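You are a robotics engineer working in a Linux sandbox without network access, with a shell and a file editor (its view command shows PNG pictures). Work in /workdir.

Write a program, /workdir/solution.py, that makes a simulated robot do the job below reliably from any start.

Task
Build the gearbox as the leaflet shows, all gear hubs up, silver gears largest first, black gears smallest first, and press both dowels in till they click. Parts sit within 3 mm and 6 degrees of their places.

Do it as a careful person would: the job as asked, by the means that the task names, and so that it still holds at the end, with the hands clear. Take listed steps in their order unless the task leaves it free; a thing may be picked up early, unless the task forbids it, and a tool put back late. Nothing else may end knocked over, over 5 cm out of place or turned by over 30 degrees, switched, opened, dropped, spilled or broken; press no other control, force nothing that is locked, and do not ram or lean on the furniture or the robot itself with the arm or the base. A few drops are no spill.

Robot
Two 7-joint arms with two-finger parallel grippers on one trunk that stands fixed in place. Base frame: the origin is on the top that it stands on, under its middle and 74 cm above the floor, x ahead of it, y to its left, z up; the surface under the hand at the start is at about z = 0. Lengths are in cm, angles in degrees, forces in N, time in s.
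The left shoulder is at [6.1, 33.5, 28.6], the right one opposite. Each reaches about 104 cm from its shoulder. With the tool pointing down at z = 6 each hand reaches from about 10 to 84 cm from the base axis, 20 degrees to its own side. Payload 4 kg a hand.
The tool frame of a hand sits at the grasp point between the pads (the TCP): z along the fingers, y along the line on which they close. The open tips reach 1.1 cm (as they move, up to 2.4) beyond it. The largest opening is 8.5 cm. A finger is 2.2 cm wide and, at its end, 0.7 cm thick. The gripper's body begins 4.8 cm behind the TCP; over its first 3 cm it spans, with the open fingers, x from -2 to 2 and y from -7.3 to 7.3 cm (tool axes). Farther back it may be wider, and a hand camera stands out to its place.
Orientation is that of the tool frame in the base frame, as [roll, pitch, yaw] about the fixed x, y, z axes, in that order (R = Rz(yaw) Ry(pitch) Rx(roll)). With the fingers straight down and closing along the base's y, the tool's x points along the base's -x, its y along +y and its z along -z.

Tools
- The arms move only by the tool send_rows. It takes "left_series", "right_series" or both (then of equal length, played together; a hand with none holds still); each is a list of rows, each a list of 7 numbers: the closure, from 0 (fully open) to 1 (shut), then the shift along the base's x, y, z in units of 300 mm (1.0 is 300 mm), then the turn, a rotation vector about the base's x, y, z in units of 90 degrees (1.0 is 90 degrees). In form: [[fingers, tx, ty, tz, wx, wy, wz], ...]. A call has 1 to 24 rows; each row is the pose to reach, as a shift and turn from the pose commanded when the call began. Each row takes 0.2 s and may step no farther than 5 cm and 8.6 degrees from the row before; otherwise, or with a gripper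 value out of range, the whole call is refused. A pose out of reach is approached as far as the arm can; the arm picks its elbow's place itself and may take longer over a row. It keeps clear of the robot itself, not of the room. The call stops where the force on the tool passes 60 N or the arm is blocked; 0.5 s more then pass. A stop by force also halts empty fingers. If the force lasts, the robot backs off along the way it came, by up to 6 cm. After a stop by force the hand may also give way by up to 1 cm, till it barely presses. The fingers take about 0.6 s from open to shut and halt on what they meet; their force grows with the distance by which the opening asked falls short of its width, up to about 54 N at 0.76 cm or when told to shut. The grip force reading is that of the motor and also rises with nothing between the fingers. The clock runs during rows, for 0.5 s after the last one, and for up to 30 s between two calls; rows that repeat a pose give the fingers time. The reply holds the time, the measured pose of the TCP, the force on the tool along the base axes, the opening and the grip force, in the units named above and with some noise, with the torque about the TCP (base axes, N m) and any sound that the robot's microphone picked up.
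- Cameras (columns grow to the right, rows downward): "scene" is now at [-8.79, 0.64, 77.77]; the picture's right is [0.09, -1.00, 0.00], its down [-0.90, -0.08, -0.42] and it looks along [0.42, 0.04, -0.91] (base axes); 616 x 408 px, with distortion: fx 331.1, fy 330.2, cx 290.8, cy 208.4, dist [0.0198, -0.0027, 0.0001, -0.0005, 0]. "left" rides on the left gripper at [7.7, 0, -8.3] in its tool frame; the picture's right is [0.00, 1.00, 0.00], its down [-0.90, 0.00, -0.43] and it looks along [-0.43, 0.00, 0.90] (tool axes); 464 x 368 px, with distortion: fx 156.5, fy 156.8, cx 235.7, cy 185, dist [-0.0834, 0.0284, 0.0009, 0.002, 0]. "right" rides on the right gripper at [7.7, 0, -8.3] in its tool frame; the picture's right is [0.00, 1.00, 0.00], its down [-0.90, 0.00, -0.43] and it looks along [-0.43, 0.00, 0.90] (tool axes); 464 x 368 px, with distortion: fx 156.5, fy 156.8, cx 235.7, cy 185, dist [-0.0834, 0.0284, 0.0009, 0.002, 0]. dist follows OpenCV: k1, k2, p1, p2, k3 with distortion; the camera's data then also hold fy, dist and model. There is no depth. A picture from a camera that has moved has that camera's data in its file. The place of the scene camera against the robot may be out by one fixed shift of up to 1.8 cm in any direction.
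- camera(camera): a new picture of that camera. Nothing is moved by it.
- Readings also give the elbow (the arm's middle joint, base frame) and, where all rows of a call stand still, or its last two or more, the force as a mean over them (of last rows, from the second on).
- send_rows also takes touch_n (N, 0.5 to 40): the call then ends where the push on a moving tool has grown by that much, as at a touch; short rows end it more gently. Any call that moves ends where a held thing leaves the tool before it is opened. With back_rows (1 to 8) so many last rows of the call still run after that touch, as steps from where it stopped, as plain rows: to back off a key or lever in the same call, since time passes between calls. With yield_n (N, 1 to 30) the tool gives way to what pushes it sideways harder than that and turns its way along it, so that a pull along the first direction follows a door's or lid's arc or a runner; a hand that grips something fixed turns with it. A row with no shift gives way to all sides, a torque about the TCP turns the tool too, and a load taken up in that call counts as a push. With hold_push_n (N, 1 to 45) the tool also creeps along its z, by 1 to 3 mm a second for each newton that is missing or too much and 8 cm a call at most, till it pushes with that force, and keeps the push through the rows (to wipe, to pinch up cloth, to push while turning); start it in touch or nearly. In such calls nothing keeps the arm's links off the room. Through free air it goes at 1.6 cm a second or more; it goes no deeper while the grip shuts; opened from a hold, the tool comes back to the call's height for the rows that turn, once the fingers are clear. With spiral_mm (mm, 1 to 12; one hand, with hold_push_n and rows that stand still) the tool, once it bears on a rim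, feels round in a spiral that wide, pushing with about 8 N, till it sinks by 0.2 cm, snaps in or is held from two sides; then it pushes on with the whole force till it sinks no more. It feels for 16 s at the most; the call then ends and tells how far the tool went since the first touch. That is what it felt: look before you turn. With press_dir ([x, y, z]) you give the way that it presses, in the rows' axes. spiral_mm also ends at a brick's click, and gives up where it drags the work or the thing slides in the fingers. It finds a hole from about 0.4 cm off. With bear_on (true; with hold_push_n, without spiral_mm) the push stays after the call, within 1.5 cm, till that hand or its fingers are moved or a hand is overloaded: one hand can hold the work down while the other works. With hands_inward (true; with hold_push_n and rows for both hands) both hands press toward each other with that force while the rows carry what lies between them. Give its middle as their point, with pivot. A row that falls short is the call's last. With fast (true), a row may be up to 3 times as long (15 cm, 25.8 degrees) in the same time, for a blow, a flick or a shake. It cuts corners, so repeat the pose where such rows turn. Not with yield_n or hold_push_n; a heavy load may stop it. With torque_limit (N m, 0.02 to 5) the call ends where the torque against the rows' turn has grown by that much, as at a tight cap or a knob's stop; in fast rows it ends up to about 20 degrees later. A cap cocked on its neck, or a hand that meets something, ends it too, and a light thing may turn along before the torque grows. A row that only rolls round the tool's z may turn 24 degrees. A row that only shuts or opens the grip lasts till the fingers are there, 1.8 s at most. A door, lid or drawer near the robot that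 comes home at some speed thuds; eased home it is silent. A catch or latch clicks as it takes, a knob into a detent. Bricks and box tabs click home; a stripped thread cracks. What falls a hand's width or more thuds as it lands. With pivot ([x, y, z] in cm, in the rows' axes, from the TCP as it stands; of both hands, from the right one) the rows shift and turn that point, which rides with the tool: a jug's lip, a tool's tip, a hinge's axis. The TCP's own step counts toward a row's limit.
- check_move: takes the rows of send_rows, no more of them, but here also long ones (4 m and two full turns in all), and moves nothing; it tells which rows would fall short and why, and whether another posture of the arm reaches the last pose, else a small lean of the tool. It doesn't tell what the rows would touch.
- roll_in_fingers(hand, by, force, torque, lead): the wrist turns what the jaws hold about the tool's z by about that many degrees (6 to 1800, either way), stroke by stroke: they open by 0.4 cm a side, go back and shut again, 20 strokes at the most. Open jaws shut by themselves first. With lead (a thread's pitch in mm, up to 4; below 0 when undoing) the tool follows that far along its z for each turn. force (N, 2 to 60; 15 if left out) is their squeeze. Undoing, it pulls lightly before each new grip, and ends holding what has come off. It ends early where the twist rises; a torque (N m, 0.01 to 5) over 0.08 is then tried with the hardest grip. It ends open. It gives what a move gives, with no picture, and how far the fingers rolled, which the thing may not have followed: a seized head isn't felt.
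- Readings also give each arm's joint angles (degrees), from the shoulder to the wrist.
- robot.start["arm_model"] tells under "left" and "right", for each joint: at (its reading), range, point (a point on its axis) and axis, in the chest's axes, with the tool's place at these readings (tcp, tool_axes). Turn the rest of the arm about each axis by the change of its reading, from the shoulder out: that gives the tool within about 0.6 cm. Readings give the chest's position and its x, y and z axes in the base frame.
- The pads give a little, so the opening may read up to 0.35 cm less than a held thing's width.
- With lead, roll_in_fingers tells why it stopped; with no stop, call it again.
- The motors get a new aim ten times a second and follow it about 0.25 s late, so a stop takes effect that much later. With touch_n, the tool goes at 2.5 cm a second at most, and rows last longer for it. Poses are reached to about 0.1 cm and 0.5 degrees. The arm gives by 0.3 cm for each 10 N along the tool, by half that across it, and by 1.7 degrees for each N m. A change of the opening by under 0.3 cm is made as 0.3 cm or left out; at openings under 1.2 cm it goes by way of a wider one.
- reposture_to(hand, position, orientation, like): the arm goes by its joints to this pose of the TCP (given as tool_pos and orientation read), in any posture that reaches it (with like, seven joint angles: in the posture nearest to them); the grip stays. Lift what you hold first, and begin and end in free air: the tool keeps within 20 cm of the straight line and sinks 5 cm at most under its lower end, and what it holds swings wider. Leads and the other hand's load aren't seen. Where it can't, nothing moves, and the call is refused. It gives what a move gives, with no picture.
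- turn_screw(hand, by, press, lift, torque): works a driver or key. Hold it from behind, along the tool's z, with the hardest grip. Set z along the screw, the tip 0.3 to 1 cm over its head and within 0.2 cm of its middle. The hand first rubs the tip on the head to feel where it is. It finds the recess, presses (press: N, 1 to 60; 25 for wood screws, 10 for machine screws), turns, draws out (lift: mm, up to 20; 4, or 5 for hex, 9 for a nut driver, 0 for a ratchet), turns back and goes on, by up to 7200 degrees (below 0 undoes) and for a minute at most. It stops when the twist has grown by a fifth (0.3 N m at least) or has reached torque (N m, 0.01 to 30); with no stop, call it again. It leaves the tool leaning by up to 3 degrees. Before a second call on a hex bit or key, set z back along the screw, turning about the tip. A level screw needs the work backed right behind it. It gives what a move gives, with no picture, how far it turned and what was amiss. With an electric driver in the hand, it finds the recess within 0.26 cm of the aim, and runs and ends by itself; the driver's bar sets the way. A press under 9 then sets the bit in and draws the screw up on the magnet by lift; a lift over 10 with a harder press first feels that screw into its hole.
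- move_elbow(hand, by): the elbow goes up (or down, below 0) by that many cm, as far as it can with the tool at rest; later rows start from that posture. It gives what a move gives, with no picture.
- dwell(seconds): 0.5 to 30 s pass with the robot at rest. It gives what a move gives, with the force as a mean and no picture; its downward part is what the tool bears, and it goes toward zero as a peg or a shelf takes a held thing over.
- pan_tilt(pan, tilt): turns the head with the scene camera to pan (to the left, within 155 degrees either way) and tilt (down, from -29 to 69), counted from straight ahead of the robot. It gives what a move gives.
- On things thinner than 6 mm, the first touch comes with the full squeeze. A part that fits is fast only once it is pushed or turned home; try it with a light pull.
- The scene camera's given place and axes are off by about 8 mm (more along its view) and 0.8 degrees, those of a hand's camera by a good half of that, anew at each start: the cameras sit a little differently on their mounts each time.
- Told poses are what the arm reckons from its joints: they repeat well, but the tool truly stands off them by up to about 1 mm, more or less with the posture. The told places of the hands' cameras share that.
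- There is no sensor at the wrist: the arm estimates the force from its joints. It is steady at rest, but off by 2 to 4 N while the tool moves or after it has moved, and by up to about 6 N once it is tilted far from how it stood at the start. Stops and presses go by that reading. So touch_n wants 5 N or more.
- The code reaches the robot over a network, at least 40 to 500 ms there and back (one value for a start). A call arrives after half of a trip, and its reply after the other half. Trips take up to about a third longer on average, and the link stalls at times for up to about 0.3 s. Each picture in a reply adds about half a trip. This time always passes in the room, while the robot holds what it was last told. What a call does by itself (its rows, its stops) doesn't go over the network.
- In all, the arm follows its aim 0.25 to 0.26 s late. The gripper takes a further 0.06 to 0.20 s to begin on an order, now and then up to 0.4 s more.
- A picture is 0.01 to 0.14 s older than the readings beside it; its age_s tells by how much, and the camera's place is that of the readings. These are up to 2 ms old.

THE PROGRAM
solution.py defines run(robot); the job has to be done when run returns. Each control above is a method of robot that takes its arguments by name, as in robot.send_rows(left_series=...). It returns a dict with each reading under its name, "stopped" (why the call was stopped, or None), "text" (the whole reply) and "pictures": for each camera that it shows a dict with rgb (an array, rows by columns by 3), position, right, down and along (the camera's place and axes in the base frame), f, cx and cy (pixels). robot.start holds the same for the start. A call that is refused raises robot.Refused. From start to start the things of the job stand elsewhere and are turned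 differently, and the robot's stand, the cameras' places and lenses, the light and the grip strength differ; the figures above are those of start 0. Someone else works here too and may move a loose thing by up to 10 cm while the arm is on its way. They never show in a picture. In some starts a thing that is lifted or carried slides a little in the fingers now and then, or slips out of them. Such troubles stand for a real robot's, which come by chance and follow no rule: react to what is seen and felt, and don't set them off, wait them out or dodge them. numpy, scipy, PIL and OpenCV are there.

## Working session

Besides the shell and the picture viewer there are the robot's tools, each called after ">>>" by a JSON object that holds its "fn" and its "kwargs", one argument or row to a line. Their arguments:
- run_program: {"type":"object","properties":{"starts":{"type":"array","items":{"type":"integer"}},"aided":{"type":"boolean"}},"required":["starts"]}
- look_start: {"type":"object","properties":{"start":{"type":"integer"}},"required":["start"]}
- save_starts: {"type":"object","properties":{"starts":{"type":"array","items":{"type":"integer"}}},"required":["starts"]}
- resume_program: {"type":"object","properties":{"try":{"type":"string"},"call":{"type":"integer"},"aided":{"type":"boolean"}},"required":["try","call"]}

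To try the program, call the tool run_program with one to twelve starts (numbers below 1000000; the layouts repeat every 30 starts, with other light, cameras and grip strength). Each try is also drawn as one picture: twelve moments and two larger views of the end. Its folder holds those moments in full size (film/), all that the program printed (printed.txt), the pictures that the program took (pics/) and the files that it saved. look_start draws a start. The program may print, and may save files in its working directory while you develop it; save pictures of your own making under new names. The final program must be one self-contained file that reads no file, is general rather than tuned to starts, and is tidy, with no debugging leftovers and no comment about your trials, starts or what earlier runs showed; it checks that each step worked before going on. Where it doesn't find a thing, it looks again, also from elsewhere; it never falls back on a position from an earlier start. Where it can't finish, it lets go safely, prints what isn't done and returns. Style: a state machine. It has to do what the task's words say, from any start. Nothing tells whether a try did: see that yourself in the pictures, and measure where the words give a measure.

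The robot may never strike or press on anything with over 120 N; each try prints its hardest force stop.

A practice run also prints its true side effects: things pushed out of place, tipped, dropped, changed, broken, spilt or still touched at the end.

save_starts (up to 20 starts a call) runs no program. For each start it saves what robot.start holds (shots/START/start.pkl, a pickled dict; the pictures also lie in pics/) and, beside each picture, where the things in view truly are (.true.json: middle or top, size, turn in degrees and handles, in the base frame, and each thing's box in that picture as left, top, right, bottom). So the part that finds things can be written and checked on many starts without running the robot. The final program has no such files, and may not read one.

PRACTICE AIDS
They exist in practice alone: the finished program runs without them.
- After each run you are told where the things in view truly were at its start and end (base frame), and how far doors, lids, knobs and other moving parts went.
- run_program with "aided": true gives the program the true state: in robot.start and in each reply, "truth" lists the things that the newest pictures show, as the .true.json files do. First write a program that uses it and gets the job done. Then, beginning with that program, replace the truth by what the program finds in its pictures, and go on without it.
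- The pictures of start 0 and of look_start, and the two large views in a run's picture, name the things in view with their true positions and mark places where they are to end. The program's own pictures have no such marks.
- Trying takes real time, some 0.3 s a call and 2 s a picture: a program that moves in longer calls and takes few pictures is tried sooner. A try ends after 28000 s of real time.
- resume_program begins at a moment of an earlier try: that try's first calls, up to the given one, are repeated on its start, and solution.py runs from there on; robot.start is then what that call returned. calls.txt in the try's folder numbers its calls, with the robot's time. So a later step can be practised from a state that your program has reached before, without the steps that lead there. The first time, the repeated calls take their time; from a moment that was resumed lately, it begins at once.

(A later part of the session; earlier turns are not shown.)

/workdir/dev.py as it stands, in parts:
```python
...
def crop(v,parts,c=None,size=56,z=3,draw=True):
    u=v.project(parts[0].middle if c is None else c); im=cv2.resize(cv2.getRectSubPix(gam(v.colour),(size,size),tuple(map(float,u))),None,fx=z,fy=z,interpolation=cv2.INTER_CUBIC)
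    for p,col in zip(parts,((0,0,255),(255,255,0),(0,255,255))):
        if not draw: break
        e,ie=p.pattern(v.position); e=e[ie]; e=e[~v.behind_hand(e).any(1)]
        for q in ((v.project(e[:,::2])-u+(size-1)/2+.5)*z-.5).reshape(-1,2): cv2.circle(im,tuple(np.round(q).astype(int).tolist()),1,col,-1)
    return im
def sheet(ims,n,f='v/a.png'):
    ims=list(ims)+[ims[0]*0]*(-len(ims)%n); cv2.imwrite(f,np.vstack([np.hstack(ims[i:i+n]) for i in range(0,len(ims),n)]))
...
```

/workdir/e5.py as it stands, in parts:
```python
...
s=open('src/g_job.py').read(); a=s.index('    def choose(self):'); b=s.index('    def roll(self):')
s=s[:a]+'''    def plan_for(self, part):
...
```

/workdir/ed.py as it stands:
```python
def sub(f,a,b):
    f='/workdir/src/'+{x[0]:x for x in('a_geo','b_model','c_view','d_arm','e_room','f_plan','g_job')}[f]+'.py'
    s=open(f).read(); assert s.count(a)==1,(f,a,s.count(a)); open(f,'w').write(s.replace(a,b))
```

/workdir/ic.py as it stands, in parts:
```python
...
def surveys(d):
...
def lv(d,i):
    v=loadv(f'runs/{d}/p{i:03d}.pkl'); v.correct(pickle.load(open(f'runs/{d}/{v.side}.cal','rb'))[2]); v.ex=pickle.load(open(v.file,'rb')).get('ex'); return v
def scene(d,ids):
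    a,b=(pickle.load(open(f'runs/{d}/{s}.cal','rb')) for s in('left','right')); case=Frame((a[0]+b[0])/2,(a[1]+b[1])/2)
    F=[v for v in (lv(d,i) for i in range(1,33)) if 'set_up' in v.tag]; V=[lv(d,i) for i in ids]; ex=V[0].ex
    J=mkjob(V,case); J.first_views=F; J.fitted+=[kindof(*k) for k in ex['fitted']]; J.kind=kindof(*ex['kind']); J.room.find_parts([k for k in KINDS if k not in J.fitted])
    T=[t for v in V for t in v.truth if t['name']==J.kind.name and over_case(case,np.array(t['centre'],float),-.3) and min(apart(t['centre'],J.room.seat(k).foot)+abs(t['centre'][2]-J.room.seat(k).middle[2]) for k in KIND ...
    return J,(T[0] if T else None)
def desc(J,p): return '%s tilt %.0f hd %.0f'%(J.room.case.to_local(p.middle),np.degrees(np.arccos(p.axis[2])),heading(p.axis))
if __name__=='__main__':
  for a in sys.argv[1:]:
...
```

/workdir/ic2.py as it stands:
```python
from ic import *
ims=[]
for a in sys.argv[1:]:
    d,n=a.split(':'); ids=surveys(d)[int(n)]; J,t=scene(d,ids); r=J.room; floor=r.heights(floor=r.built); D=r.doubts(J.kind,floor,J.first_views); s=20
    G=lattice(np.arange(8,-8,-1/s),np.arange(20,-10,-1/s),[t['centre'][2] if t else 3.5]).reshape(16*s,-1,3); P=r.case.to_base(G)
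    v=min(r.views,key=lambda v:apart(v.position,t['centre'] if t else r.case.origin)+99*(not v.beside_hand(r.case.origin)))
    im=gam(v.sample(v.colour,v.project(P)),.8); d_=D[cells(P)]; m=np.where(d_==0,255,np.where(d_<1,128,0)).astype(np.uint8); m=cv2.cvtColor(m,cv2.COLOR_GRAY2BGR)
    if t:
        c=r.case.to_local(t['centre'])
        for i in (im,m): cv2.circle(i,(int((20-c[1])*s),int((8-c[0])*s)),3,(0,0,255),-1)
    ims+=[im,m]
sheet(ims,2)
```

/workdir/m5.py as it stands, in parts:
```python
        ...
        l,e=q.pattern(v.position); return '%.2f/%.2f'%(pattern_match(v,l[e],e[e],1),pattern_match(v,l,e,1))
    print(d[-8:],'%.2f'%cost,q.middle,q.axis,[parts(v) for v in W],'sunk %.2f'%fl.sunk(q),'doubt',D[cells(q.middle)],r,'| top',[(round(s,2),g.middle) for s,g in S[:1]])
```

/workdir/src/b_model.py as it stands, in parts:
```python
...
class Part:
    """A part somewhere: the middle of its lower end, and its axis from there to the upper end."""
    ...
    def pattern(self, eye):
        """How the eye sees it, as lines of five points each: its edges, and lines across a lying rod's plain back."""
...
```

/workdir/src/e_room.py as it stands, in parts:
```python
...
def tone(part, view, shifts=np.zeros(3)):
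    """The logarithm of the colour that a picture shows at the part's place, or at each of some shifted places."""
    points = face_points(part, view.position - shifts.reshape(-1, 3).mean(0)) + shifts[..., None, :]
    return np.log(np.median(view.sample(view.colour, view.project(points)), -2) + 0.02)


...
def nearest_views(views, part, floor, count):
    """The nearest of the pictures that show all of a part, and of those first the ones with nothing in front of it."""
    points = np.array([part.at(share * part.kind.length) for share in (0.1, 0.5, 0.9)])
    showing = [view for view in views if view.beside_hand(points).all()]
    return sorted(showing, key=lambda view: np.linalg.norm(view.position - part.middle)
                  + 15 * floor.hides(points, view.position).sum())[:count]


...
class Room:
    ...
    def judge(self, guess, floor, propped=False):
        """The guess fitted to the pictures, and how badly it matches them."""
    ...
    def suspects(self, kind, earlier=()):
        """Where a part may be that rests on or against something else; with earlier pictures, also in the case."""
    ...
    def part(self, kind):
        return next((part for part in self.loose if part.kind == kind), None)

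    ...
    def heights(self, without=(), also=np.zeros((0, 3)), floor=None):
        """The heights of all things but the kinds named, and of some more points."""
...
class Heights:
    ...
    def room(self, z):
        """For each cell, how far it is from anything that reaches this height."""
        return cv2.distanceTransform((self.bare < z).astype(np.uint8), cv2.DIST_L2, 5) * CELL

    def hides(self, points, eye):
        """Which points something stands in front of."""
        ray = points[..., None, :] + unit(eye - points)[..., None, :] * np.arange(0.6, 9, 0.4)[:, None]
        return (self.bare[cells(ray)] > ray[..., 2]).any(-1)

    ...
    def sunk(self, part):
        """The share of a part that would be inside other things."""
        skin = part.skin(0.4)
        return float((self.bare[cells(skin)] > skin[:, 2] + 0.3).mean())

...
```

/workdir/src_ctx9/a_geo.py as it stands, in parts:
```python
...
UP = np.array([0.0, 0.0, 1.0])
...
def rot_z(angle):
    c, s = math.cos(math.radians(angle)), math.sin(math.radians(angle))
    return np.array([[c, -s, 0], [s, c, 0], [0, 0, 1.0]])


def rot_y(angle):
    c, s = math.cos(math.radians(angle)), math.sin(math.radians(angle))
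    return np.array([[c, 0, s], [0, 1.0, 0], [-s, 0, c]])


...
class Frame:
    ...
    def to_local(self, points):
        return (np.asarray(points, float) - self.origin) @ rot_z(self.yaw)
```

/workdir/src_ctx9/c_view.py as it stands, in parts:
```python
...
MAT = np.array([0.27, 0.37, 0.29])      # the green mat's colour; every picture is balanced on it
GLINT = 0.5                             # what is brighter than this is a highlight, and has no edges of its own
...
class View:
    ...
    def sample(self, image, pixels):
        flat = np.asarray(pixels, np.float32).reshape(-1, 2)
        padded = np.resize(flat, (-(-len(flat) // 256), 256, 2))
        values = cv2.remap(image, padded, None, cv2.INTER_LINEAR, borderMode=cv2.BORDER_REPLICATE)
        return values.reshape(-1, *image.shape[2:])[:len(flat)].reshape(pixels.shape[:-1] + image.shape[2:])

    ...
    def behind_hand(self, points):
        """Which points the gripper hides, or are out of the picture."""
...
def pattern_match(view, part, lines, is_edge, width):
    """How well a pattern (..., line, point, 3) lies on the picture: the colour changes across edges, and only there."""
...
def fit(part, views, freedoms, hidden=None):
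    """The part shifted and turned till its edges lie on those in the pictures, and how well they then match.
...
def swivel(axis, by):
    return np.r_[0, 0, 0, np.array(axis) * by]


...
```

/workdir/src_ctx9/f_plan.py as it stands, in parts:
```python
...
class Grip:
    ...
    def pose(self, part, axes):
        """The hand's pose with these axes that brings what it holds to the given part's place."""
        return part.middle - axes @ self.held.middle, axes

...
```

>>> {"fn": "run_program", "kwargs": {
  "starts": [220,221,222,223,224,225],
  "aided": true
}}

```text
start 220: the program ran to its end; ended at 1460 s after 678 calls; force stops 0; side effects: none; picture: runs/048_start220/film.png
truly, at the start (base frame, cm): black mainshaft middle [43.5, -8.7, 6.7], turned -94.0 degrees; silver layshaft middle [43.2, -13.7, 6.0], turned -94.0 degrees; short kick spindle middle [28.5, -23.8, 3.8], turned -103.0 degrees; largest silver gear middle [14.1, 7.1, 0.8], turned -103.0 degrees; large silver gear middle [51.7, 31.3, 0.8], turned -125.0 degrees; medium silver gear middle [13.4, 21.6, 0.8], turned 89.0 degrees; small silver gear middle [42.6, 12.1, 0.8], turned 89.0 degrees; small black gear middle [14.5, -9.5, 0.8], turned 169.0 degrees; medium black gear middle [37.0, 27.5, 0.8], turned 175.0 degrees; large black gear middle [35.4, 38.9, 0.8], turned 75.0 degrees; kick pinion middle [47.3, -34.8, 0.8], turned 106.0 degrees; kick ratchet middle [1.1, -25.6, 0.5], turned -25.0 degrees; sealed bearing middle [42.6, 6.3, 0.5], turned -8.0 degrees; sealed bearing middle [13.3, -24.7, 0.5], turned 102.0 degrees; hollow dowel middle [31.1, -37.6, 0.6], turned -125.0 degrees; hollow dowel middle [42.2, -4.9, 0.6], turned -59.0 degrees
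truly, at the end (base frame, cm): black mainshaft middle [28.5, 1.4, 8.3], turned -34.0 degrees; silver layshaft middle [28.5, -2.8, 7.6], turned -109.0 degrees; short kick spindle middle [26.9, -7.3, 6.1], turned -89.0 degrees; largest silver gear middle [28.5, -2.8, 5.3], turned -117.0 degrees; large silver gear middle [28.5, -2.8, 6.9], turned 160.0 degrees; medium silver gear middle [28.5, -2.8, 8.5], turned 75.0 degrees; small silver gear middle [28.5, -2.8, 10.1], turned 119.0 degrees; large black gear middle [28.5, 1.4, 10.1], turned -14.0 degrees; kick pinion middle [26.9, -7.2, 5.3], turned 151.0 degrees; kick ratchet middle [26.8, -7.3, 6.6], turned 140.0 degrees; sealed bearing middle [28.5, 1.4, 11.4], turned 22.0 degrees; sealed bearing middle [28.5, -2.8, 11.4], turned -47.0 degrees; hollow dowel middle [31.3, -8.1, 6.4], turned -105.0 degrees; hollow dowel middle [23.4, 5.2, 6.5], turned -37.0 degrees; folded orange t-shirt middle [25.0, 80.8, 2.9], turned -89.0 degrees; folded orange t-shirt middle [24.6, 79.8, 0.9], turned -91.0 degrees
  drop sealed bearing [ 1.4  4.  16.2]
INSERT sealed bearing: it slipped out of the fingers
PICK hollow dowel: the fingers closed to 1.20 cm, not to 2.68
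  drop hollow dowel [ 4.7 -5.4  8.9]
INSERT hollow dowel: it slipped out of the fingers
The gearbox is built.
time 1460.2 calls 676 pics 134 cpu 202

start 221: the program did not end by itself; ended at 828 s after 421 calls; force stops 0; side effects: none; picture: runs/048_start221/film.png
truly, at the start (base frame, cm): black mainshaft middle [42.8, -17.4, 6.7], turned -92.0 degrees; silver layshaft middle [42.5, -22.4, 6.0], turned -92.0 degrees; short kick spindle middle [30.3, -24.5, 3.8], turned 25.0 degrees; largest silver gear middle [12.1, 11.2, 0.8], turned 10.0 degrees; large silver gear middle [24.8, 45.3, 0.8], turned 72.0 degrees; medium silver gear middle [45.2, 20.9, 0.8], turned 106.0 degrees; small silver gear middle [32.2, 39.5, 0.8], turned 139.0 degrees; small black gear middle [49.6, 41.8, 0.8], turned 76.0 degrees; medium black gear middle [14.7, 22.9, 0.8], turned 122.0 degrees; large black gear middle [45.2, 33.4, 0.8], turned 89.0 degrees; kick pinion middle [24.8, -27.2, 0.8], turned -44.0 degrees; kick ratchet middle [25.2, -15.9, 0.5], turned -166.0 degrees; sealed bearing middle [46.8, -4.4, 0.5], turned -22.0 degrees; sealed bearing middle [10.2, -10.1, 0.5], turned 150.0 degrees; hollow dowel middle [26.5, -10.6, 0.6], turned -99.0 degrees; hollow dowel middle [48.6, -16.7, 0.6], turned 21.0 degrees
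truly, at the end (base frame, cm): black mainshaft middle [33.5, 6.4, 8.3], turned -18.0 degrees; silver layshaft middle [33.5, 2.2, 7.6], turned -93.0 degrees; short kick spindle middle [31.9, -2.3, 6.1], turned 23.0 degrees; largest silver gear middle [33.5, 2.1, 5.3], turned -51.0 degrees; large silver gear middle [33.5, 2.1, 6.9], turned -48.0 degrees; medium silver gear middle [33.5, 2.2, 8.5], turned 46.0 degrees; small silver gear middle [32.2, 39.5, 0.8], turned 139.0 degrees; small black gear middle [33.5, 6.4, 6.9], turned 76.0 degrees; medium black gear middle [33.5, 6.4, 8.5], turned -118.0 degrees; large black gear middle [37.7, 2.2, 5.4], turned -57.0 degrees; kick pinion middle [31.9, -2.3, 5.3], turned 45.0 degrees; kick ratchet middle [31.8, -2.3, 6.6], turned -136.0 degrees; sealed bearing middle [46.8, -4.4, 0.5], turned -22.0 degrees; sealed bearing middle [10.2, -10.1, 0.5], turned 150.0 degrees; hollow dowel middle [26.5, -10.6, 0.6], turned -99.0 degrees; hollow dowel middle [48.6, -16.7, 0.6], turned 21.0 degrees
INSERT short kick spindle: it slipped out of the fingers
INSERT medium black gear: it slipped out of the fingers
  drop large black gear [ 3.   3.9 16.4]
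INSERT large black gear: it slipped out of the fingers

start 222: the program ran to its end; ended at 1505 s after 655 calls; force stops 0; side effects: none; picture: runs/048_start222/film.png
truly, at the start (base frame, cm): black mainshaft middle [40.1, -16.2, 6.7], turned -83.0 degrees; silver layshaft middle [40.7, -21.2, 6.0], turned -83.0 degrees; short kick spindle middle [10.3, -18.6, 3.8], turned -136.0 degrees; largest silver gear middle [27.9, 30.8, 0.8], turned 161.0 degrees; large silver gear middle [42.3, 9.4, 0.8], turned -9.0 degrees; medium silver gear middle [11.4, 17.7, 0.8], turned -20.0 degrees; small silver gear middle [42.8, 16.3, 0.8], turned 128.0 degrees; small black gear middle [39.7, 0.7, 0.8], turned -38.0 degrees; medium black gear middle [39.6, 49.5, 0.8], turned -96.0 degrees; large black gear middle [52.3, 34.6, 0.8], turned 132.0 degrees; kick pinion middle [17.1, 1.5, 0.8], turned -148.0 degrees; kick ratchet middle [28.3, -15.4, 0.5], turned -119.0 degrees; sealed bearing middle [28.8, -23.9, 0.5], turned -124.0 degrees; sealed bearing middle [20.4, -38.9, 0.5], turned -179.0 degrees; hollow dowel middle [15.1, -28.5, 0.6], turned 79.0 degrees; hollow dowel middle [19.8, -30.8, 0.6], turned 103.0 degrees
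truly, at the end (base frame, cm): black mainshaft middle [28.5, 6.4, 8.3], turned -9.0 degrees; silver layshaft middle [28.5, 2.2, 7.6], turned -84.0 degrees; short kick spindle middle [26.9, -2.3, 6.1], turned -167.0 degrees; largest silver gear middle [28.5, 2.2, 5.3], turned 54.0 degrees; large silver gear middle [28.5, 2.2, 6.9], turned -31.0 degrees; medium silver gear middle [11.4, 17.7, 0.8], turned -20.0 degrees; small silver gear middle [42.8, 16.3, 0.8], turned 128.0 degrees; small black gear middle [28.5, 6.4, 6.9], turned 125.0 degrees; medium black gear middle [32.2, 5.4, 4.6], turned 33.0 degrees; large black gear middle [52.3, 34.6, 0.8], turned 132.0 degrees; kick pinion middle [26.9, -2.2, 5.3], turned 77.0 degrees; kick ratchet middle [26.9, -2.3, 6.6], turned -88.0 degrees; sealed bearing middle [28.8, -23.9, 0.5], turned -124.0 degrees; sealed bearing middle [20.4, -38.9, 0.5], turned -179.0 degrees; hollow dowel middle [15.1, -28.5, 0.6], turned 79.0 degrees; hollow dowel middle [19.8, -30.8, 0.6], turned 103.0 degrees
PICK small black gear: it is not where it was seen
  drop large silver gear [ 2.2 -0.2 16.5]
INSERT large silver gear: it slipped out of the fingers
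  drop medium black gear [ 0.9  4.1 16.5]
INSERT medium black gear: it slipped out of the fingers
PICK medium black gear: the fingers closed to 0.00 cm, not to 4.00
PICK medium black gear: the fingers closed to 0.00 cm, not to 4.00
PICK medium black gear: the fingers met something on the way down
PICK medium black gear: the fingers closed to 0.00 cm, not to 4.00
Not fitted: medium black gear (main), medium silver gear (lay), large black gear (main), small silver gear (lay), sealed bearing (main), sealed bearing (lay), hollow dowel (near boss), hollow dowel (far boss)
time 1504.6 calls 653 pics 197 cpu 727

start 223: the program did not end by itself; ended at 297 s after 129 calls; force stops 0; side effects: none; picture: runs/048_start223/film.png
truly, at the start (base frame, cm): black mainshaft middle [38.5, -25.0, 6.7], turned -90.0 degrees; silver layshaft middle [38.5, -30.0, 6.0], turned -90.0 degrees; short kick spindle middle [18.1, -33.8, 3.8], turned 88.0 degrees; largest silver gear middle [22.4, 32.9, 0.8], turned 72.0 degrees; large silver gear middle [0.3, 10.2, 0.8], turned -118.0 degrees; medium silver gear middle [42.1, -1.4, 0.8], turned -126.0 degrees; small silver gear middle [8.5, 8.6, 0.8], turned 32.0 degrees; small black gear middle [27.5, 21.2, 0.8], turned -135.0 degrees; medium black gear middle [14.6, 31.4, 0.8], turned 106.0 degrees; large black gear middle [40.1, 24.8, 0.8], turned 176.0 degrees; kick pinion middle [16.7, -26.2, 0.8], turned -175.0 degrees; kick ratchet middle [32.7, -32.5, 0.5], turned -92.0 degrees; sealed bearing middle [16.4, -15.7, 0.5], turned 141.0 degrees; sealed bearing middle [12.8, -3.1, 0.5], turned 101.0 degrees; hollow dowel middle [43.3, -26.9, 0.6], turned -28.0 degrees; hollow dowel middle [37.8, -21.8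, 0.6], turned -107.0 degrees
truly, at the end (base frame, cm): black mainshaft middle [38.5, -25.0, 6.7], turned -90.0 degrees; silver layshaft middle [38.5, -30.0, 6.0], turned -90.0 degrees; short kick spindle middle [25.0, -11.7, 6.2], turned 85.0 degrees; largest silver gear middle [22.4, 32.9, 0.8], turned 72.0 degrees; large silver gear middle [0.3, 10.2, 0.8], turned -118.0 degrees; medium silver gear middle [42.1, -1.4, 0.8], turned -126.0 degrees; small silver gear middle [8.5, 8.6, 0.8], turned 32.0 degrees; small black gear middle [27.5, 21.2, 0.8], turned -135.0 degrees; medium black gear middle [14.6, 31.4, 0.8], turned 106.0 degrees; large black gear middle [40.1, 24.8, 0.8], turned 176.0 degrees; kick pinion middle [16.7, -26.2, 0.8], turned -175.0 degrees; kick ratchet middle [32.7, -32.5, 0.5], turned -92.0 degrees; sealed bearing middle [16.4, -15.7, 0.5], turned 141.0 degrees; sealed bearing middle [12.8, -3.1, 0.5], turned 101.0 degrees; hollow dowel middle [43.3, -26.9, 0.6], turned -28.0 degrees; hollow dowel middle [37.8, -21.8, 0.6], turned -107.0 degrees
  drop short kick spindle [-3.2 -4.3 10.4]
INSERT short kick spindle: it slipped out of the fingers

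start 224: the program ran to its end; ended at 1564 s after 662 calls; force stops 0; side effects: none; picture: runs/048_start224/film.png
truly, at the start (base frame, cm): black mainshaft middle [38.5, -25.0, 6.7], turned -90.0 degrees; silver layshaft middle [38.5, -30.0, 6.0], turned -90.0 degrees; short kick spindle middle [41.9, -15.0, 3.8], turned -143.0 degrees; largest silver gear middle [21.5, 19.1, 0.8], turned -33.0 degrees; large silver gear middle [16.3, 42.4, 0.8], turned 78.0 degrees; medium silver gear middle [51.3, 29.6, 0.8], turned -15.0 degrees; small silver gear middle [43.2, 11.1, 0.8], turned 10.0 degrees; small black gear middle [43.8, -8.5, 0.8], turned -173.0 degrees; medium black gear middle [40.2, 20.3, 0.8], turned 104.0 degrees; large black gear middle [23.4, 30.1, 0.8], turned -116.0 degrees; kick pinion middle [27.9, -41.0, 0.8], turned -83.0 degrees; kick ratchet middle [26.9, -29.4, 0.5], turned -51.0 degrees; sealed bearing middle [8.5, -4.4, 0.5], turned 38.0 degrees; sealed bearing middle [56.8, -41.8, 0.5], turned -41.0 degrees; hollow dowel middle [49.3, -31.7, 0.6], turned 144.0 degrees; hollow dowel middle [32.3, -33.4, 0.6], turned 40.0 degrees
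truly, at the end (base frame, cm): black mainshaft middle [28.5, -3.6, 8.3], turned -94.0 degrees; silver layshaft middle [28.5, -7.8, 7.6], turned -119.0 degrees; short kick spindle middle [26.9, -12.3, 6.1], turned -99.0 degrees; largest silver gear middle [28.5, -7.8, 5.3], turned -122.0 degrees; large silver gear middle [28.5, -7.8, 6.9], turned -71.0 degrees; medium silver gear middle [28.5, -7.8, 8.5], turned -89.0 degrees; small silver gear middle [32.4, -7.5, 6.5], turned 76.0 degrees; small black gear middle [28.5, -3.6, 6.9], turned 172.0 degrees; medium black gear middle [28.5, -3.6, 8.5], turned 179.0 degrees; large black gear middle [28.5, -3.6, 10.1], turned -26.0 degrees; kick pinion middle [26.9, -12.3, 5.3], turned -125.0 degrees; kick ratchet middle [26.9, -12.3, 6.6], turned -169.0 degrees; sealed bearing middle [8.5, -4.4, 0.5], turned 38.0 degrees; sealed bearing middle [56.8, -41.8, 0.5], turned -41.0 degrees; hollow dowel middle [49.3, -31.7, 0.6], turned 144.0 degrees; hollow dowel middle [32.3, -33.4, 0.6], turned 40.0 degrees
INSERT black mainshaft: it goes in by 1.38 cm only
SET_ASIDE black mainshaft: it slipped out of the fingers
  drop small silver gear [ 3.9 -0.4 15. ]
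INSERT small silver gear: it slipped out of the fingers
PICK small silver gear: the fingers closed to 0.00 cm, not to 3.50
PICK small silver gear: the fingers closed to 0.00 cm, not to 3.50
PICK small silver gear: the fingers closed to 0.00 cm, not to 3.50
PICK small silver gear: the fingers closed to 0.00 cm, not to 3.50
Not fitted: small silver gear (lay), sealed bearing (main), sealed bearing (lay), hollow dowel (near boss), hollow dowel (far boss)
time 1564.3 calls 661 pics 177 cpu 659

start 225: the program ran to its end; ended at 3847 s after 1301 calls; force stops 0; side effects: none; picture: runs/048_start225/film.png
truly, at the start (base frame, cm): black mainshaft middle [48.1, -27.2, 6.7], turned -101.0 degrees; silver layshaft middle [47.2, -32.1, 6.0], turned -101.0 degrees; short kick spindle middle [37.5, -37.1, 3.8], turned 148.0 degrees; largest silver gear middle [48.2, 15.2, 0.8], turned -92.0 degrees; large silver gear middle [19.1, -4.9, 0.8], turned -86.0 degrees; medium silver gear middle [22.2, 29.9, 0.8], turned -40.0 degrees; small silver gear middle [48.5, 0.6, 0.8], turned -118.0 degrees; small black gear middle [29.8, 42.0, 0.8], turned -56.0 degrees; medium black gear middle [21.3, 16.0, 0.8], turned -76.0 degrees; large black gear middle [39.4, 21.5, 0.8], turned 149.0 degrees; kick pinion middle [16.3, -36.3, 0.8], turned 160.0 degrees; kick ratchet middle [36.4, -43.6, 0.5], turned -62.0 degrees; sealed bearing middle [25.2, -27.6, 0.5], turned 132.0 degrees; sealed bearing middle [46.3, -19.5, 0.5], turned -9.0 degrees; hollow dowel middle [24.0, -28.0, 1.6], turned 66.0 degrees; hollow dowel middle [25.4, -36.9, 0.6], turned 166.0 degrees
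truly, at the end (base frame, cm): black mainshaft middle [33.5, -3.6, 8.3], turned -41.0 degrees; silver layshaft middle [33.5, -7.8, 7.6], turned 154.0 degrees; short kick spindle middle [31.9, -12.3, 6.1], turned 105.0 degrees; largest silver gear middle [33.5, -7.8, 5.3], turned 89.0 degrees; large silver gear middle [33.5, -7.9, 6.9], turned 4.0 degrees; medium silver gear middle [22.2, 29.9, 0.8], turned -40.0 degrees; small silver gear middle [48.5, 0.6, 0.8], turned -118.0 degrees; small black gear middle [51.4, -23.6, 1.6], turned 77.0 degrees; medium black gear middle [21.3, 16.0, 0.8], turned -76.0 degrees; large black gear middle [39.4, 21.5, 0.8], turned 149.0 degrees; kick pinion middle [31.9, -12.2, 5.3], turned -74.0 degrees; kick ratchet middle [29.8, -9.8, 3.6], turned 87.0 degrees; sealed bearing middle [25.2, -27.6, 0.5], turned 132.0 degrees; sealed bearing middle [46.3, -19.7, 0.5], turned -8.0 degrees; hollow dowel middle [24.0, -28.0, 1.6], turned 66.0 degrees; hollow dowel middle [25.4, -36.9, 0.6], turned 166.0 degrees
  drop silver layshaft [ 2.1  0.2 11.9]
INSERT silver layshaft: it slipped out of the fingers
  drop kick pinion [-5.7 -4.  14.1]
INSERT kick pinion: it slipped out of the fingers
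  drop largest silver gear [ 3.5 -0.4 16.4]
INSERT largest silver gear: it slipped out of the fingers
  drop kick ratchet [-3.6 -4.1 11.8]
INSERT kick ratchet: it slipped out of the fingers
PICK small black gear: it is not where it was seen
  drop small black gear [ 3.6  3.9 16.4]
INSERT small black gear: it slipped out of the fingers
PICK small black gear: the fingers closed to 0.00 cm, not to 2.25
PICK kick ratchet: the fingers closed to 0.00 cm, not to 2.80
CHOOSE kick ratchet: no finger room at it
CHOOSE kick ratchet: it is not in sight
Not fitted: kick ratchet (kick), small black gear (main), medium black gear (main), medium silver gear (lay), large black gear (main), small silver gear (lay), sealed bearing (main), sealed bearing (lay), hollow dowel (near boss), hollow dowel (far boss)
time 3847.1 calls 1296 pics 390 cpu 2055
```

```bash
cd /workdir && for s in 221 223; do echo == $s; ls runs/048_start$s | grep -v '^p[0-9]'; cat runs/048_start$s/printed.txt | tail -20; tail -4 runs/048_start$s/moves.txt | cut -c1-200; tail -3 runs/048_start$s/calls.txt | cut -c1-200; ls -l --time-style=full-iso runs/048_start$s/moves.txt runs/048_start$s/film.png; done; free -m; dmesg 2>/dev/null | tail -5; cat /sys/fs/cgroup/memory.max /sys/fs/cgroup/memory.peak /sys/fs/cgroup/memory.events 2>/dev/null
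```

```text
== 221
calls.txt
film
film.png
left.cal
moves.txt
pics
printed.txt
right.cal
solution.py
INSERT short kick spindle: it slipped out of the fingers
INSERT medium black gear: it slipped out of the fingers
  drop large black gear [ 3.   3.9 16.4]
INSERT large black gear: it slipped out of the fingers
417 PIC 110 survey.tour.look_from
418 825.6 survey.tour.look_from [large black gear] r send  [10.02, -57.94, 21.97] [-180, 25, -80] F [-0.1, -2.3, -0.3] gap 0.0  j [-57, 19, 31, 109, -6, 79, 11] 
419 PIC 111 survey.tour.look_from
420 828.3 survey.tour [large black gear] r send  [30.06, -57.94, 32.03] [180, 0, -35] F [1.1, -2.1, 0.8] gap 0.0  j [-33, 5, 14, 98, -1, 76, 13] 
419 825.6 s send_rows
420 825.7 s camera
421 828.3 s send_rows
-rw-r--r-- 1 agent agent 1407257 1970-01-01 00:00:00.000000000 +0000 runs/048_start221/film.png
-rw-r--r-- 1 agent agent   52055 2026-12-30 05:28:29.579018702 +0000 runs/048_start221/moves.txt
== 223
calls.txt
film
film.png
left.cal
moves.txt
pics
printed.txt
right.cal
solution.py
  drop short kick spindle [-3.2 -4.3 10.4]
INSERT short kick spindle: it slipped out of the fingers
126 293.4 survey.tour.look_from [short kick spindle] l send  [10.01, 58.03, 22.03] [180, 25, 80] F [1.1, -1.1, 1.8] gap 0.0  j [-40, 24, 55, 110, -13, 81, 22] 
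127 PIC 50 survey.tour.look_from
128 297.0 survey.tour [short kick spindle] l send  [30.08, 57.99, 32.09] [-180, 0, 35] F [0.4, 0.2, 0.5] gap 0.0  j [-10, 6, 40, 99, -4, 77, 16] 
128 NOTE found 15
127 293.4 s send_rows
128 293.8 s camera
129 297.0 s send_rows
-rw-r--r-- 1 agent agent 1351810 1970-01-01 00:00:00.000000000 +0000 runs/048_start223/film.png
-rw-r--r-- 1 agent agent   12944 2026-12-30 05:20:31.487001228 +0000 runs/048_start223/moves.txt
               total        used        free      shared  buff/cache   available
Mem:            3984         306        3745          13         112        3678
Swap:              0           0           0
```

```bash
cd /workdir && cat > ic3.py <<'E'
from ic import *
import resource
mem=lambda:resource.getrusage(resource.RUSAGE_SELF).ru_maxrss/1e3
for a in sys.argv[1:]:
    d,n=a.split(':'); ids=surveys(d)[int(n)]; t0=time.time(); J,t=scene(d,ids); print(a,J.kind.name,t and (J.room.case.to_local(t['centre']),t.get('tilt'),t['yaw']),'mem %.0f'%mem(),'%.0fs'%(time.time()-t0),flush=True)
    for p in J.room.suspects(J.kind,J.first_views):
        print('    ',desc(J,p),'off %.2f'%(np.linalg.norm(p.middle-t['centre']) if t else 9),'%.0fs'%(time.time()-t0),'mem %.0f'%mem(),flush=True)
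    print('end','%.0fs'%(time.time()-t0),'mem %.0f'%mem())
E
(timeout 550 python ic3.py 048_start223:-1 > a.out 2>&1 &) ; timeout 550 python ic3.py 048_start221:-1 > b.out 2>&1; cat a.out b.out; for s in 220 221 222 223 224 225; do ls -l --time-style=+%H:%M runs/048_start$s/p001.pkl runs/048_start$s/moves.txt | awk '{printf "%s ",$6}'; echo $s; done
```

```text
048_start223:-1 short kick spindle (array([-3.46, -3.87,  6.2 ]), 13, 85.0) mem 790 21s
     [-3.55 -3.89  6.09] tilt 12 hd -18 off 0.14 175s mem 818
048_start221:-1 large black gear (array([4.2 , 0.01, 5.4 ]), 120, -57.0) mem 790 15s
     [-3.97 10.83  6.01] tilt 73 hd 173 off 13.57 82s mem 790
     [ 0.93 13.2   4.  ] tilt 14 hd 42 off 13.66 82s mem 790
     [-2.42 13.95  6.3 ] tilt 60 hd 146 off 15.46 82s mem 790
     [-4.7   6.08  8.28] tilt 78 hd 176 off 11.15 206s mem 790
     [-3.72 10.03  5.8 ] tilt 87 hd -8 off 12.78 206s mem 790
     [ 0.85 11.18  5.98] tilt 77 hd -87 off 11.68 206s mem 790
end 206s mem 790
05:51 05:15 220
05:28 05:15 221
06:00 05:15 222
05:20 05:15 223
06:00 05:15 224
06:52 05:15 225
```

```bash
cd /workdir && grep -n "\.rgb\|\.hue\|\.features\|\.grey\|\.keyed\|\.colour\b" src/*.py | grep -v "kind.colour" | cut -c1-150; python - <<'E'
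from ic import *
v=lv('048_start222',3); print({k:(x.dtype.name,x.nbytes//1000) for k,x in vars(v).items() if isinstance(x,np.ndarray) and x.size>1000})
for d in ('048_start222','048_start224','048_start225'):
    print(d,[s[0] for s in surveys(d)])
E
for s in 222 224; do grep "NOTE" runs/048_start$s/moves.txt | grep -A30 -m1 "verify $( [ $s = 222 ] && echo medium black || echo small silver)" | cut -c1-210 | head -14; done
```

```text
src/c_view.py:18:        self.rgb = cv2.GaussianBlur(np.asarray(picture["rgb"], np.float32) / 255, (0, 0), 0.6)
src/c_view.py:19:        self.grey = self.rgb.mean(2)
src/c_view.py:20:        green = (np.log(self.rgb + 0.03) @ (-1, 2, -1) > 0.27) & (self.grey > 0.12)
src/c_view.py:21:        mat = np.median(self.rgb[green], 0) if green.sum() > 500 else MAT
src/c_view.py:22:        self.colour = (self.rgb * MAT / mat).astype(np.float32)
src/c_view.py:23:        tone = np.log((self.colour + 0.03) / (MAT + 0.03)).astype(np.float32)
src/c_view.py:25:        self.hue = np.linalg.norm(tone[..., 1:2] - tone[..., ::2], axis=-1) / 0.36
src/c_view.py:26:        self.oddness = np.maximum(self.hue, -1.5 * shade - 0.25)
src/c_view.py:27:        dulled = self.colour / np.maximum(self.colour.mean(2, keepdims=True) / GLINT, 1)
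src/c_view.py:28:        self.features = dulled + 2 * (dulled - dulled.mean(2, keepdims=True))
src/c_view.py:29:        self.keyed = np.dstack([self.features, 0.8 * np.minimum(self.hue, 0.9)])
src/c_view.py:55:        rows, columns = self.grey.shape
src/c_view.py:88:    image = np.log(view.sample(view.grey, view.project(ground)) + 0.05)
src/c_view.py:116:    grey = view.sample(view.grey, view.project(middles[:, None, None] + rings))
src/c_view.py:160:    image = view.keyed if part.is_lying_shaft else view.features
src/c_view.py:230:    below, on, above = view.sample(view.keyed, view.project(points))
src/e_room.py:49:            new, before = (np.log(each.colour + 0.05) for each in (view, old))
src/e_room.py:88:    return np.log(np.median(view.sample(view.colour, view.project(points)), -2) + 0.02)
{'rgb': ('float32', 2049), 'grey': ('float32', 683), 'colour': ('float32', 2049), 'hue': ('float32', 683), 'oddness': ('float32', 683), 'features': ('float32', 2049), 'keyed': ('float32', 2732)}
048_start222 [44, 69, 95, 117, 145, 170]
048_start224 [37, 78, 100, 125, 150]
048_start225 [38, 67, 94, 123, 175, 207, 259, 305, 346]
416 NOTE verify medium black gear [26.18 11.53  7.5 ] [ 0.5  -0.15 -0.85] -> (array([26.38, 11.19,  8.27]), array([ 0.91, -0.06, -0.42])) [-0.05 -0.21 -0.41 -0.34]
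423 NOTE confirm medium black gear [26.38 11.19  8.27] -> (array([-0.06,  0.28,  0.  ]), array([ 0.77, -0.48, -0.42]))
471 NOTE found 7
480 NOTE verify medium black gear [26.38 11.19  8.27] [ 0.91 -0.06 -0.42] -> (array([26.15, 11.75,  7.64]), array([ 0.9 , -0.09, -0.43])) [-0.11 -0.18 -0.38 -0.33]
489 NOTE verify medium black gear [33.85 20.01  2.05] [0.65 0.11 0.75] -> (array([34.  , 19.75,  2.2 ]), array([0., 0., 1.])) [-0.06  0.06  0.16  0.46]
498 NOTE verify medium black gear [34.31  1.68  3.63] [ 0.94 -0.19 -0.29] -> (array([34.71,  2.17,  3.  ]), array([ 0.,  0., -1.])) [0.03 0.27 0.23 0.11]
505 NOTE confirm medium black gear [26.15 11.75  7.64] -> (array([-0.34,  0.34,  0.  ]), array([ 0.9 , -0.02, -0.43]))
552 NOTE found 7
561 NOTE verify medium black gear [26.15 11.75  7.64] [ 0.9  -0.09 -0.43] -> (array([26.18, 11.69,  7.75]), array([ 0.91, -0.08, -0.42])) [-0.15 -0.2  -0.38 -0.35]
569 NOTE verify medium black gear [34.34 18.69  2.54] [ 0.92 -0.1   0.39] -> (array([34.16, 19.66,  2.2 ]), array([0., 0., 1.])) [-0.02 -0.02 -0.02  0.01]
573 NOTE confirm medium black gear [26.18 11.69  7.75] -> (array([0.01, 0.39, 0.  ]), array([ 0.87,  0.28, -0.42]))
618 NOTE found 7
627 NOTE verify medium black gear [26.18 11.69  7.75] [ 0.91 -0.08 -0.42] -> (array([26.17, 11.66,  7.74]), array([ 0.9 , -0.1 , -0.42])) [-0.03 -0.19 -0.36 -0.34]
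636 NOTE verify medium black gear [34.95  2.31  3.21] [ 1.   -0.03 -0.01] -> (array([33.56,  3.24,  3.78]), array([-0.96,  0.26,  0.02])) [ 0.13  0.13 -0.14 -0.21]
425 NOTE verify small silver gear [28.82  4.85  4.09] [-0.07  0.14 -0.99] -> (array([28.84,  4.28,  4.6 ]), array([0., 0., 1.])) [-0.33 -0.38 -0.38 -0.32]
428 NOTE confirm small silver gear [28.84  4.28  4.6 ] -> (array([ 0.07, -0.02,  0.  ]), array([0., 0., 1.]))
476 NOTE found [('sealed bearing', [56.8, -41.8, 0.5]), ('sealed bearing', [8.4, -4.4, 0.5]), ('hollow dowel', [32.2, -33.4, 0.6]), ('hollow dowel', [49.3, -31.7, 0.6])]
485 NOTE verify small silver gear [28.84  4.28  4.6 ] [0. 0. 1.] -> (array([28.89,  4.89,  4.6 ]), array([0., 0., 1.])) [-0.39 -0.36 -0.4  -0.37]
497 NOTE verify small silver gear [29.89  9.65  3.61] [0.16 0.99 0.03] -> (array([30.39,  8.67,  3.  ]), array([0., 0., 1.])) [-0.06 -0.06  0.26 -0.09]
505 NOTE confirm small silver gear [28.89  4.89  4.6 ] -> (array([-0.51, -0.18,  0.  ]), array([0., 0., 1.]))
553 NOTE found [('sealed bearing', [56.8, -41.8, 0.5]), ('sealed bearing', [8.4, -4.4, 0.5]), ('hollow dowel', [49.3, -31.7, 0.6]), ('hollow dowel', [32.2, -33.4, 0.6])]
562 NOTE verify small silver gear [28.89  4.89  4.6 ] [0. 0. 1.] -> (array([28.9 ,  4.81,  4.36]), array([ 0.01, -0.06, -1.  ])) [-0.37 -0.36 -0.38 -0.42]
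574 NOTE verify small silver gear [30.18  9.73  4.55] [-0.03  0.98 -0.2 ] -> (array([30.65,  8.48,  4.79]), array([-0.06, -0.98,  0.18])) [-0.09 -0.07 -0.   -0.17]
578 NOTE confirm small silver gear [28.9   4.81  4.36] -> (array([-0.02,  0.61,  0.  ]), array([ 0.01, -0.06, -1.  ]))
626 NOTE found [('sealed bearing', [56.8, -41.8, 0.5]), ('sealed bearing', [8.5, -4.4, 0.5]), ('hollow dowel', [49.3, -31.7, 0.6]), ('hollow dowel', [32.3, -33.4, 0.6])]
635 NOTE verify small silver gear [28.9   4.81  4.36] [ 0.01 -0.06 -1.  ] -> (array([29.34,  4.63,  4.6 ]), array([0., 0., 1.])) [-0.34 -0.38 -0.38 -0.33]
644 NOTE verify small silver gear [28.1   9.13  5.14] [-0.01  0.95 -0.31] -> (array([27.4 ,  8.32,  4.6 ]), array([0., 0., 1.])) [-0.09 -0.17  0.12 -0.06]
652 NOTE verify small silver gear [30.19  9.79  4.57] [-0.03  0.99 -0.13] -> (array([30.7 ,  8.82,  3.  ]), array([0., 0., 1.])) [ 0.06 -0.09  0.01 -0.02]
```

```bash
cd /workdir && python - <<'E'
from ed import sub
sub('c','''        self.rgb = cv2.GaussianBlur(np.asarray(picture["rgb"], np.float32) / 255, (0, 0), 0.6)
        self.grey = self.rgb.mean(2)
        green = (np.log(self.rgb + 0.03) @ (-1, 2, -1) > 0.27) & (self.grey > 0.12)
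        mat = np.median(self.rgb[green], 0) if green.sum() > 500 else MAT
        self.colour = (self.rgb * MAT / mat).astype(np.float32)
''','''        rgb = cv2.GaussianBlur(np.asarray(picture["rgb"], np.float32) / 255, (0, 0), 0.6)
        self.grey = rgb.mean(2)
        green = (np.log(rgb + 0.03) @ (-1, 2, -1) > 0.27) & (self.grey > 0.12)
        mat = np.median(rgb[green], 0) if green.sum() > 500 else MAT
        self.colour = (rgb * MAT / mat).astype(np.float32)
''')
sub('c','''        self.hue = np.linalg.norm(tone[..., 1:2] - tone[..., ::2], axis=-1) / 0.36
        self.oddness = np.maximum(self.hue, -1.5 * shade - 0.25)
        dulled = self.colour / np.maximum(self.colour.mean(2, keepdims=True) / GLINT, 1)
        self.features = dulled + 2 * (dulled - dulled.mean(2, keepdims=True))
        self.keyed = np.dstack([self.features, 0.8 * np.minimum(self.hue, 0.9)])
''','''        hue = np.linalg.norm(tone[..., 1:2] - tone[..., ::2], axis=-1) / 0.36
        self.oddness = np.maximum(hue, -1.5 * shade - 0.25)
        dulled = self.colour / np.maximum(self.colour.mean(2, keepdims=True) / GLINT, 1)
        self.features = np.dstack([dulled + 2 * (dulled - dulled.mean(2, keepdims=True)), 0.8 * np.minimum(hue, 0.9)])
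''')
sub('c','''    image = view.keyed if part.is_lying_shaft else view.features
    change = (view.sample(image, pixels + step) - view.sample(image, pixels - step)).mean(-2)
    strength = np.linalg.norm(change, axis=-1)
''','''    change = (view.sample(view.features, pixels + step) - view.sample(view.features, pixels - step)).mean(-2)
    strength = np.linalg.norm(change[..., :4 if part.is_lying_shaft else 3], axis=-1)
''')
sub('c','view.sample(view.keyed,','view.sample(view.features,')
E
python ic2.py 048_start221:-1 048_start222:1 048_start224:1 048_start225:3
```

```text
(no output)
```

View /workdir/v/a.png

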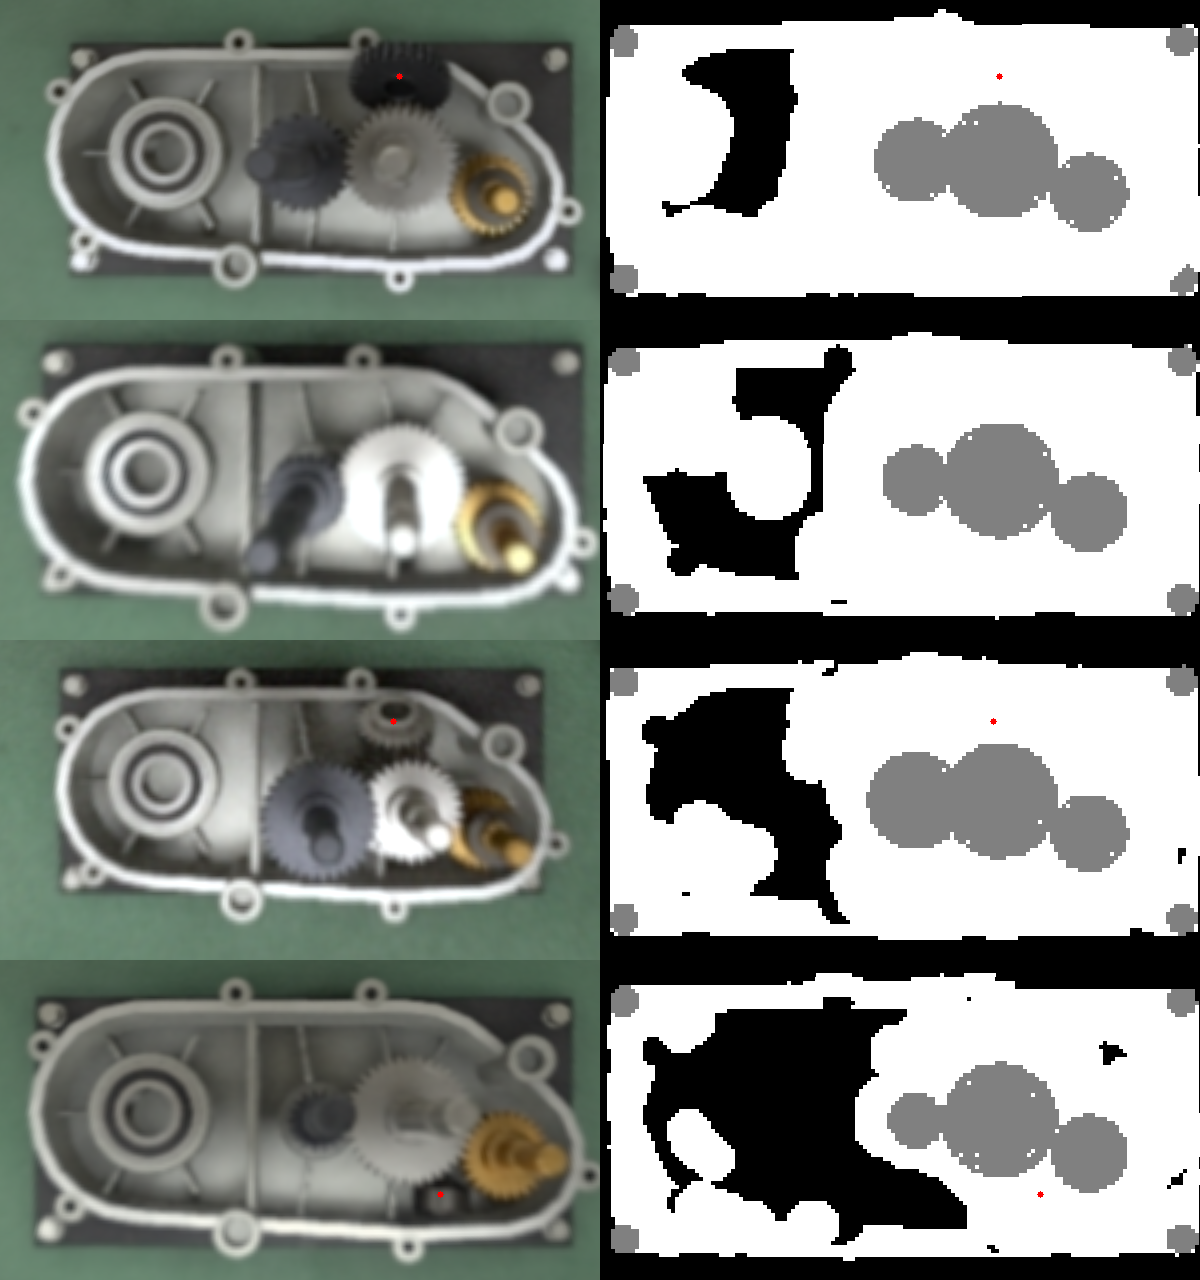

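```bash
cd /workdir && cat > ic4.py <<'E'
"""Caches in-case scenes with the true pose."""
from ic import *
SC=['048_start221:-1','048_start222:2','048_start223:-1','048_start224:1','048_start225:3','039_start187:2','047_start198:1']
def truepart(J,t):
    r=J.room; floor=r.heights(floor=r.built); k=J.kind; c=np.array(t['centre'],float); best=(-9,None)
    for hd in range(0,360,10):
        ax=(rot_z(hd)@rot_y(t.get('tilt',0)))[:,2]; p=Part(k,c-ax*k.length/2,ax); V=nearest_views(r.views,p,floor,4)
        p,s=fit(p,V,[swivel(UP,6)],floor.hides); s-=floor.sunk(p)
        if s>best[0]: best=s,p
    return best[1]
def scores(J,p,views):
    r=J.room; floor=r.heights(floor=r.built); out=[]
    for v in nearest_views(views,p,floor,6):
        l,e=p.pattern(v.position); sh=~(v.behind_hand(l)|floor.hides(l,v.position)).any(1)
        out.append('%.2f(%d)'%(pattern_match(v,p,l[sh],e[sh],1.0),sh.sum()) if e[sh].sum()>2 else '-')
    return ' '.join(out)
if __name__=='__main__':
  ims=[]
  for a in SC:
    d,n=a.split(':'); J,t=scene(d,surveys(d)[int(n)]); r=J.room
    if J.kind.form!='dowel': r.loose=[p for p in r.loose if p.kind!=J.kind]
    p=truepart(J,t); floor=r.heights(floor=r.built); q,c=r.judge(p,floor,True)
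    pickle.dump((p.foot,p.axis),open('cache/true_'+a.replace(':','_')+'.pk','wb'))
    print(a[4:],J.kind.name,desc(J,p),'judge %.2f'%c,desc(J,q),'sunk %.2f'%floor.sunk(p),'\n    new',scores(J,p,r.views),'\n    old',scores(J,p,J.first_views),flush=True)
    V=nearest_views(r.views,p,floor,6); ims+=[crop(v,[p],size=50,z=3,draw=i==0) for i,v in enumerate([V[0]]+V)]
  sheet(ims,7)
E
python ic4.py
```

```text
start221:-1 large black gear [4.2  0.01 5.4 ] tilt 120 hd 0 judge -0.15 [ 3.96 -0.09  5.49] tilt 148 hd 5 sunk 0.04 
    new 0.24(24) 0.22(23) 0.23(24) 0.24(22) 0.25(12) 0.12(24) 
    old 0.12(23) 0.10(24) 0.13(23) 0.12(23) 0.05(16) 0.17(24)
start222:2 medium black gear [3.71 3.15 4.6 ] tilt 151 hd 2 judge -0.35 [3.82 3.22 4.73] tilt 148 hd 3 sunk 0.01 
    new 0.33(25) 0.33(25) 0.31(9) 0.35(23) 0.39(17) 0.28(26) 
    old 0.17(24) 0.16(21) 0.16(22) 0.14(24) 0.13(15) 0.16(24)
start223:-1 short kick spindle [-3.46 -3.87  6.2 ] tilt 13 hd -14 judge -0.32 [-3.56 -3.89  6.09] tilt 12 hd -19 sunk 0.00 
    new 0.44(38) 0.52(38) 0.46(36) 0.51(38) 0.52(36) 0.44(38) 
    old 0.12(35) 0.16(38) 0.20(38) 0.19(37) 0.22(37) 0.28(38)
start224:1 small silver gear [3.93 0.31 6.5 ] tilt 52 hd 8 judge -0.30 [3.85 0.18 6.57] tilt 51 hd 12 sunk 0.00 
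    new 0.38(24) 0.33(24) 0.40(24) 0.25(21) 0.38(24) - 
    old 0.10(21) 0.15(24) 0.21(20) 0.15(24) 0.13(23) 0.15(15)
start225:3 kick ratchet [-3.73 -2.04  3.6 ] tilt 90 hd 165 judge -0.15 [-3.63 -1.8   4.55] tilt 39 hd 139 sunk 0.00 
    new 0.30(22) 0.31(25) 0.23(19) 0.22(13) 0.19(27) 0.24(9) 
    old 0.13(20) 0.15(11) 0.20(27) 0.20(15) 0.10(22) 0.12(23)
start187:2 kick pinion [-3.99 -2.14  4.  ] tilt 90 hd 171 judge -0.34 [-4.02 -2.15  4.25] tilt 90 hd 172 sunk 0.00 
    new 0.37(23) 0.48(27) 0.44(27) 0.48(27) 0.38(24) 0.25(15) 
    old 0.09(25) 0.18(12) 0.21(24) 0.17(27) 0.11(26) 0.12(25)
start198:1 hollow dowel [ 0.51 12.27  3.5 ] tilt 144 hd 57 judge -0.47 [ 0.6  12.3   3.25] tilt 149 hd 57 sunk 0.00 
    new 0.57(18) 0.48(17) 0.34(16) 0.51(18) 0.32(16) 0.32(8) 
    old 0.14(19) 0.22(16) 0.14(19) 0.19(19) 0.24(16) 0.16(18)
```

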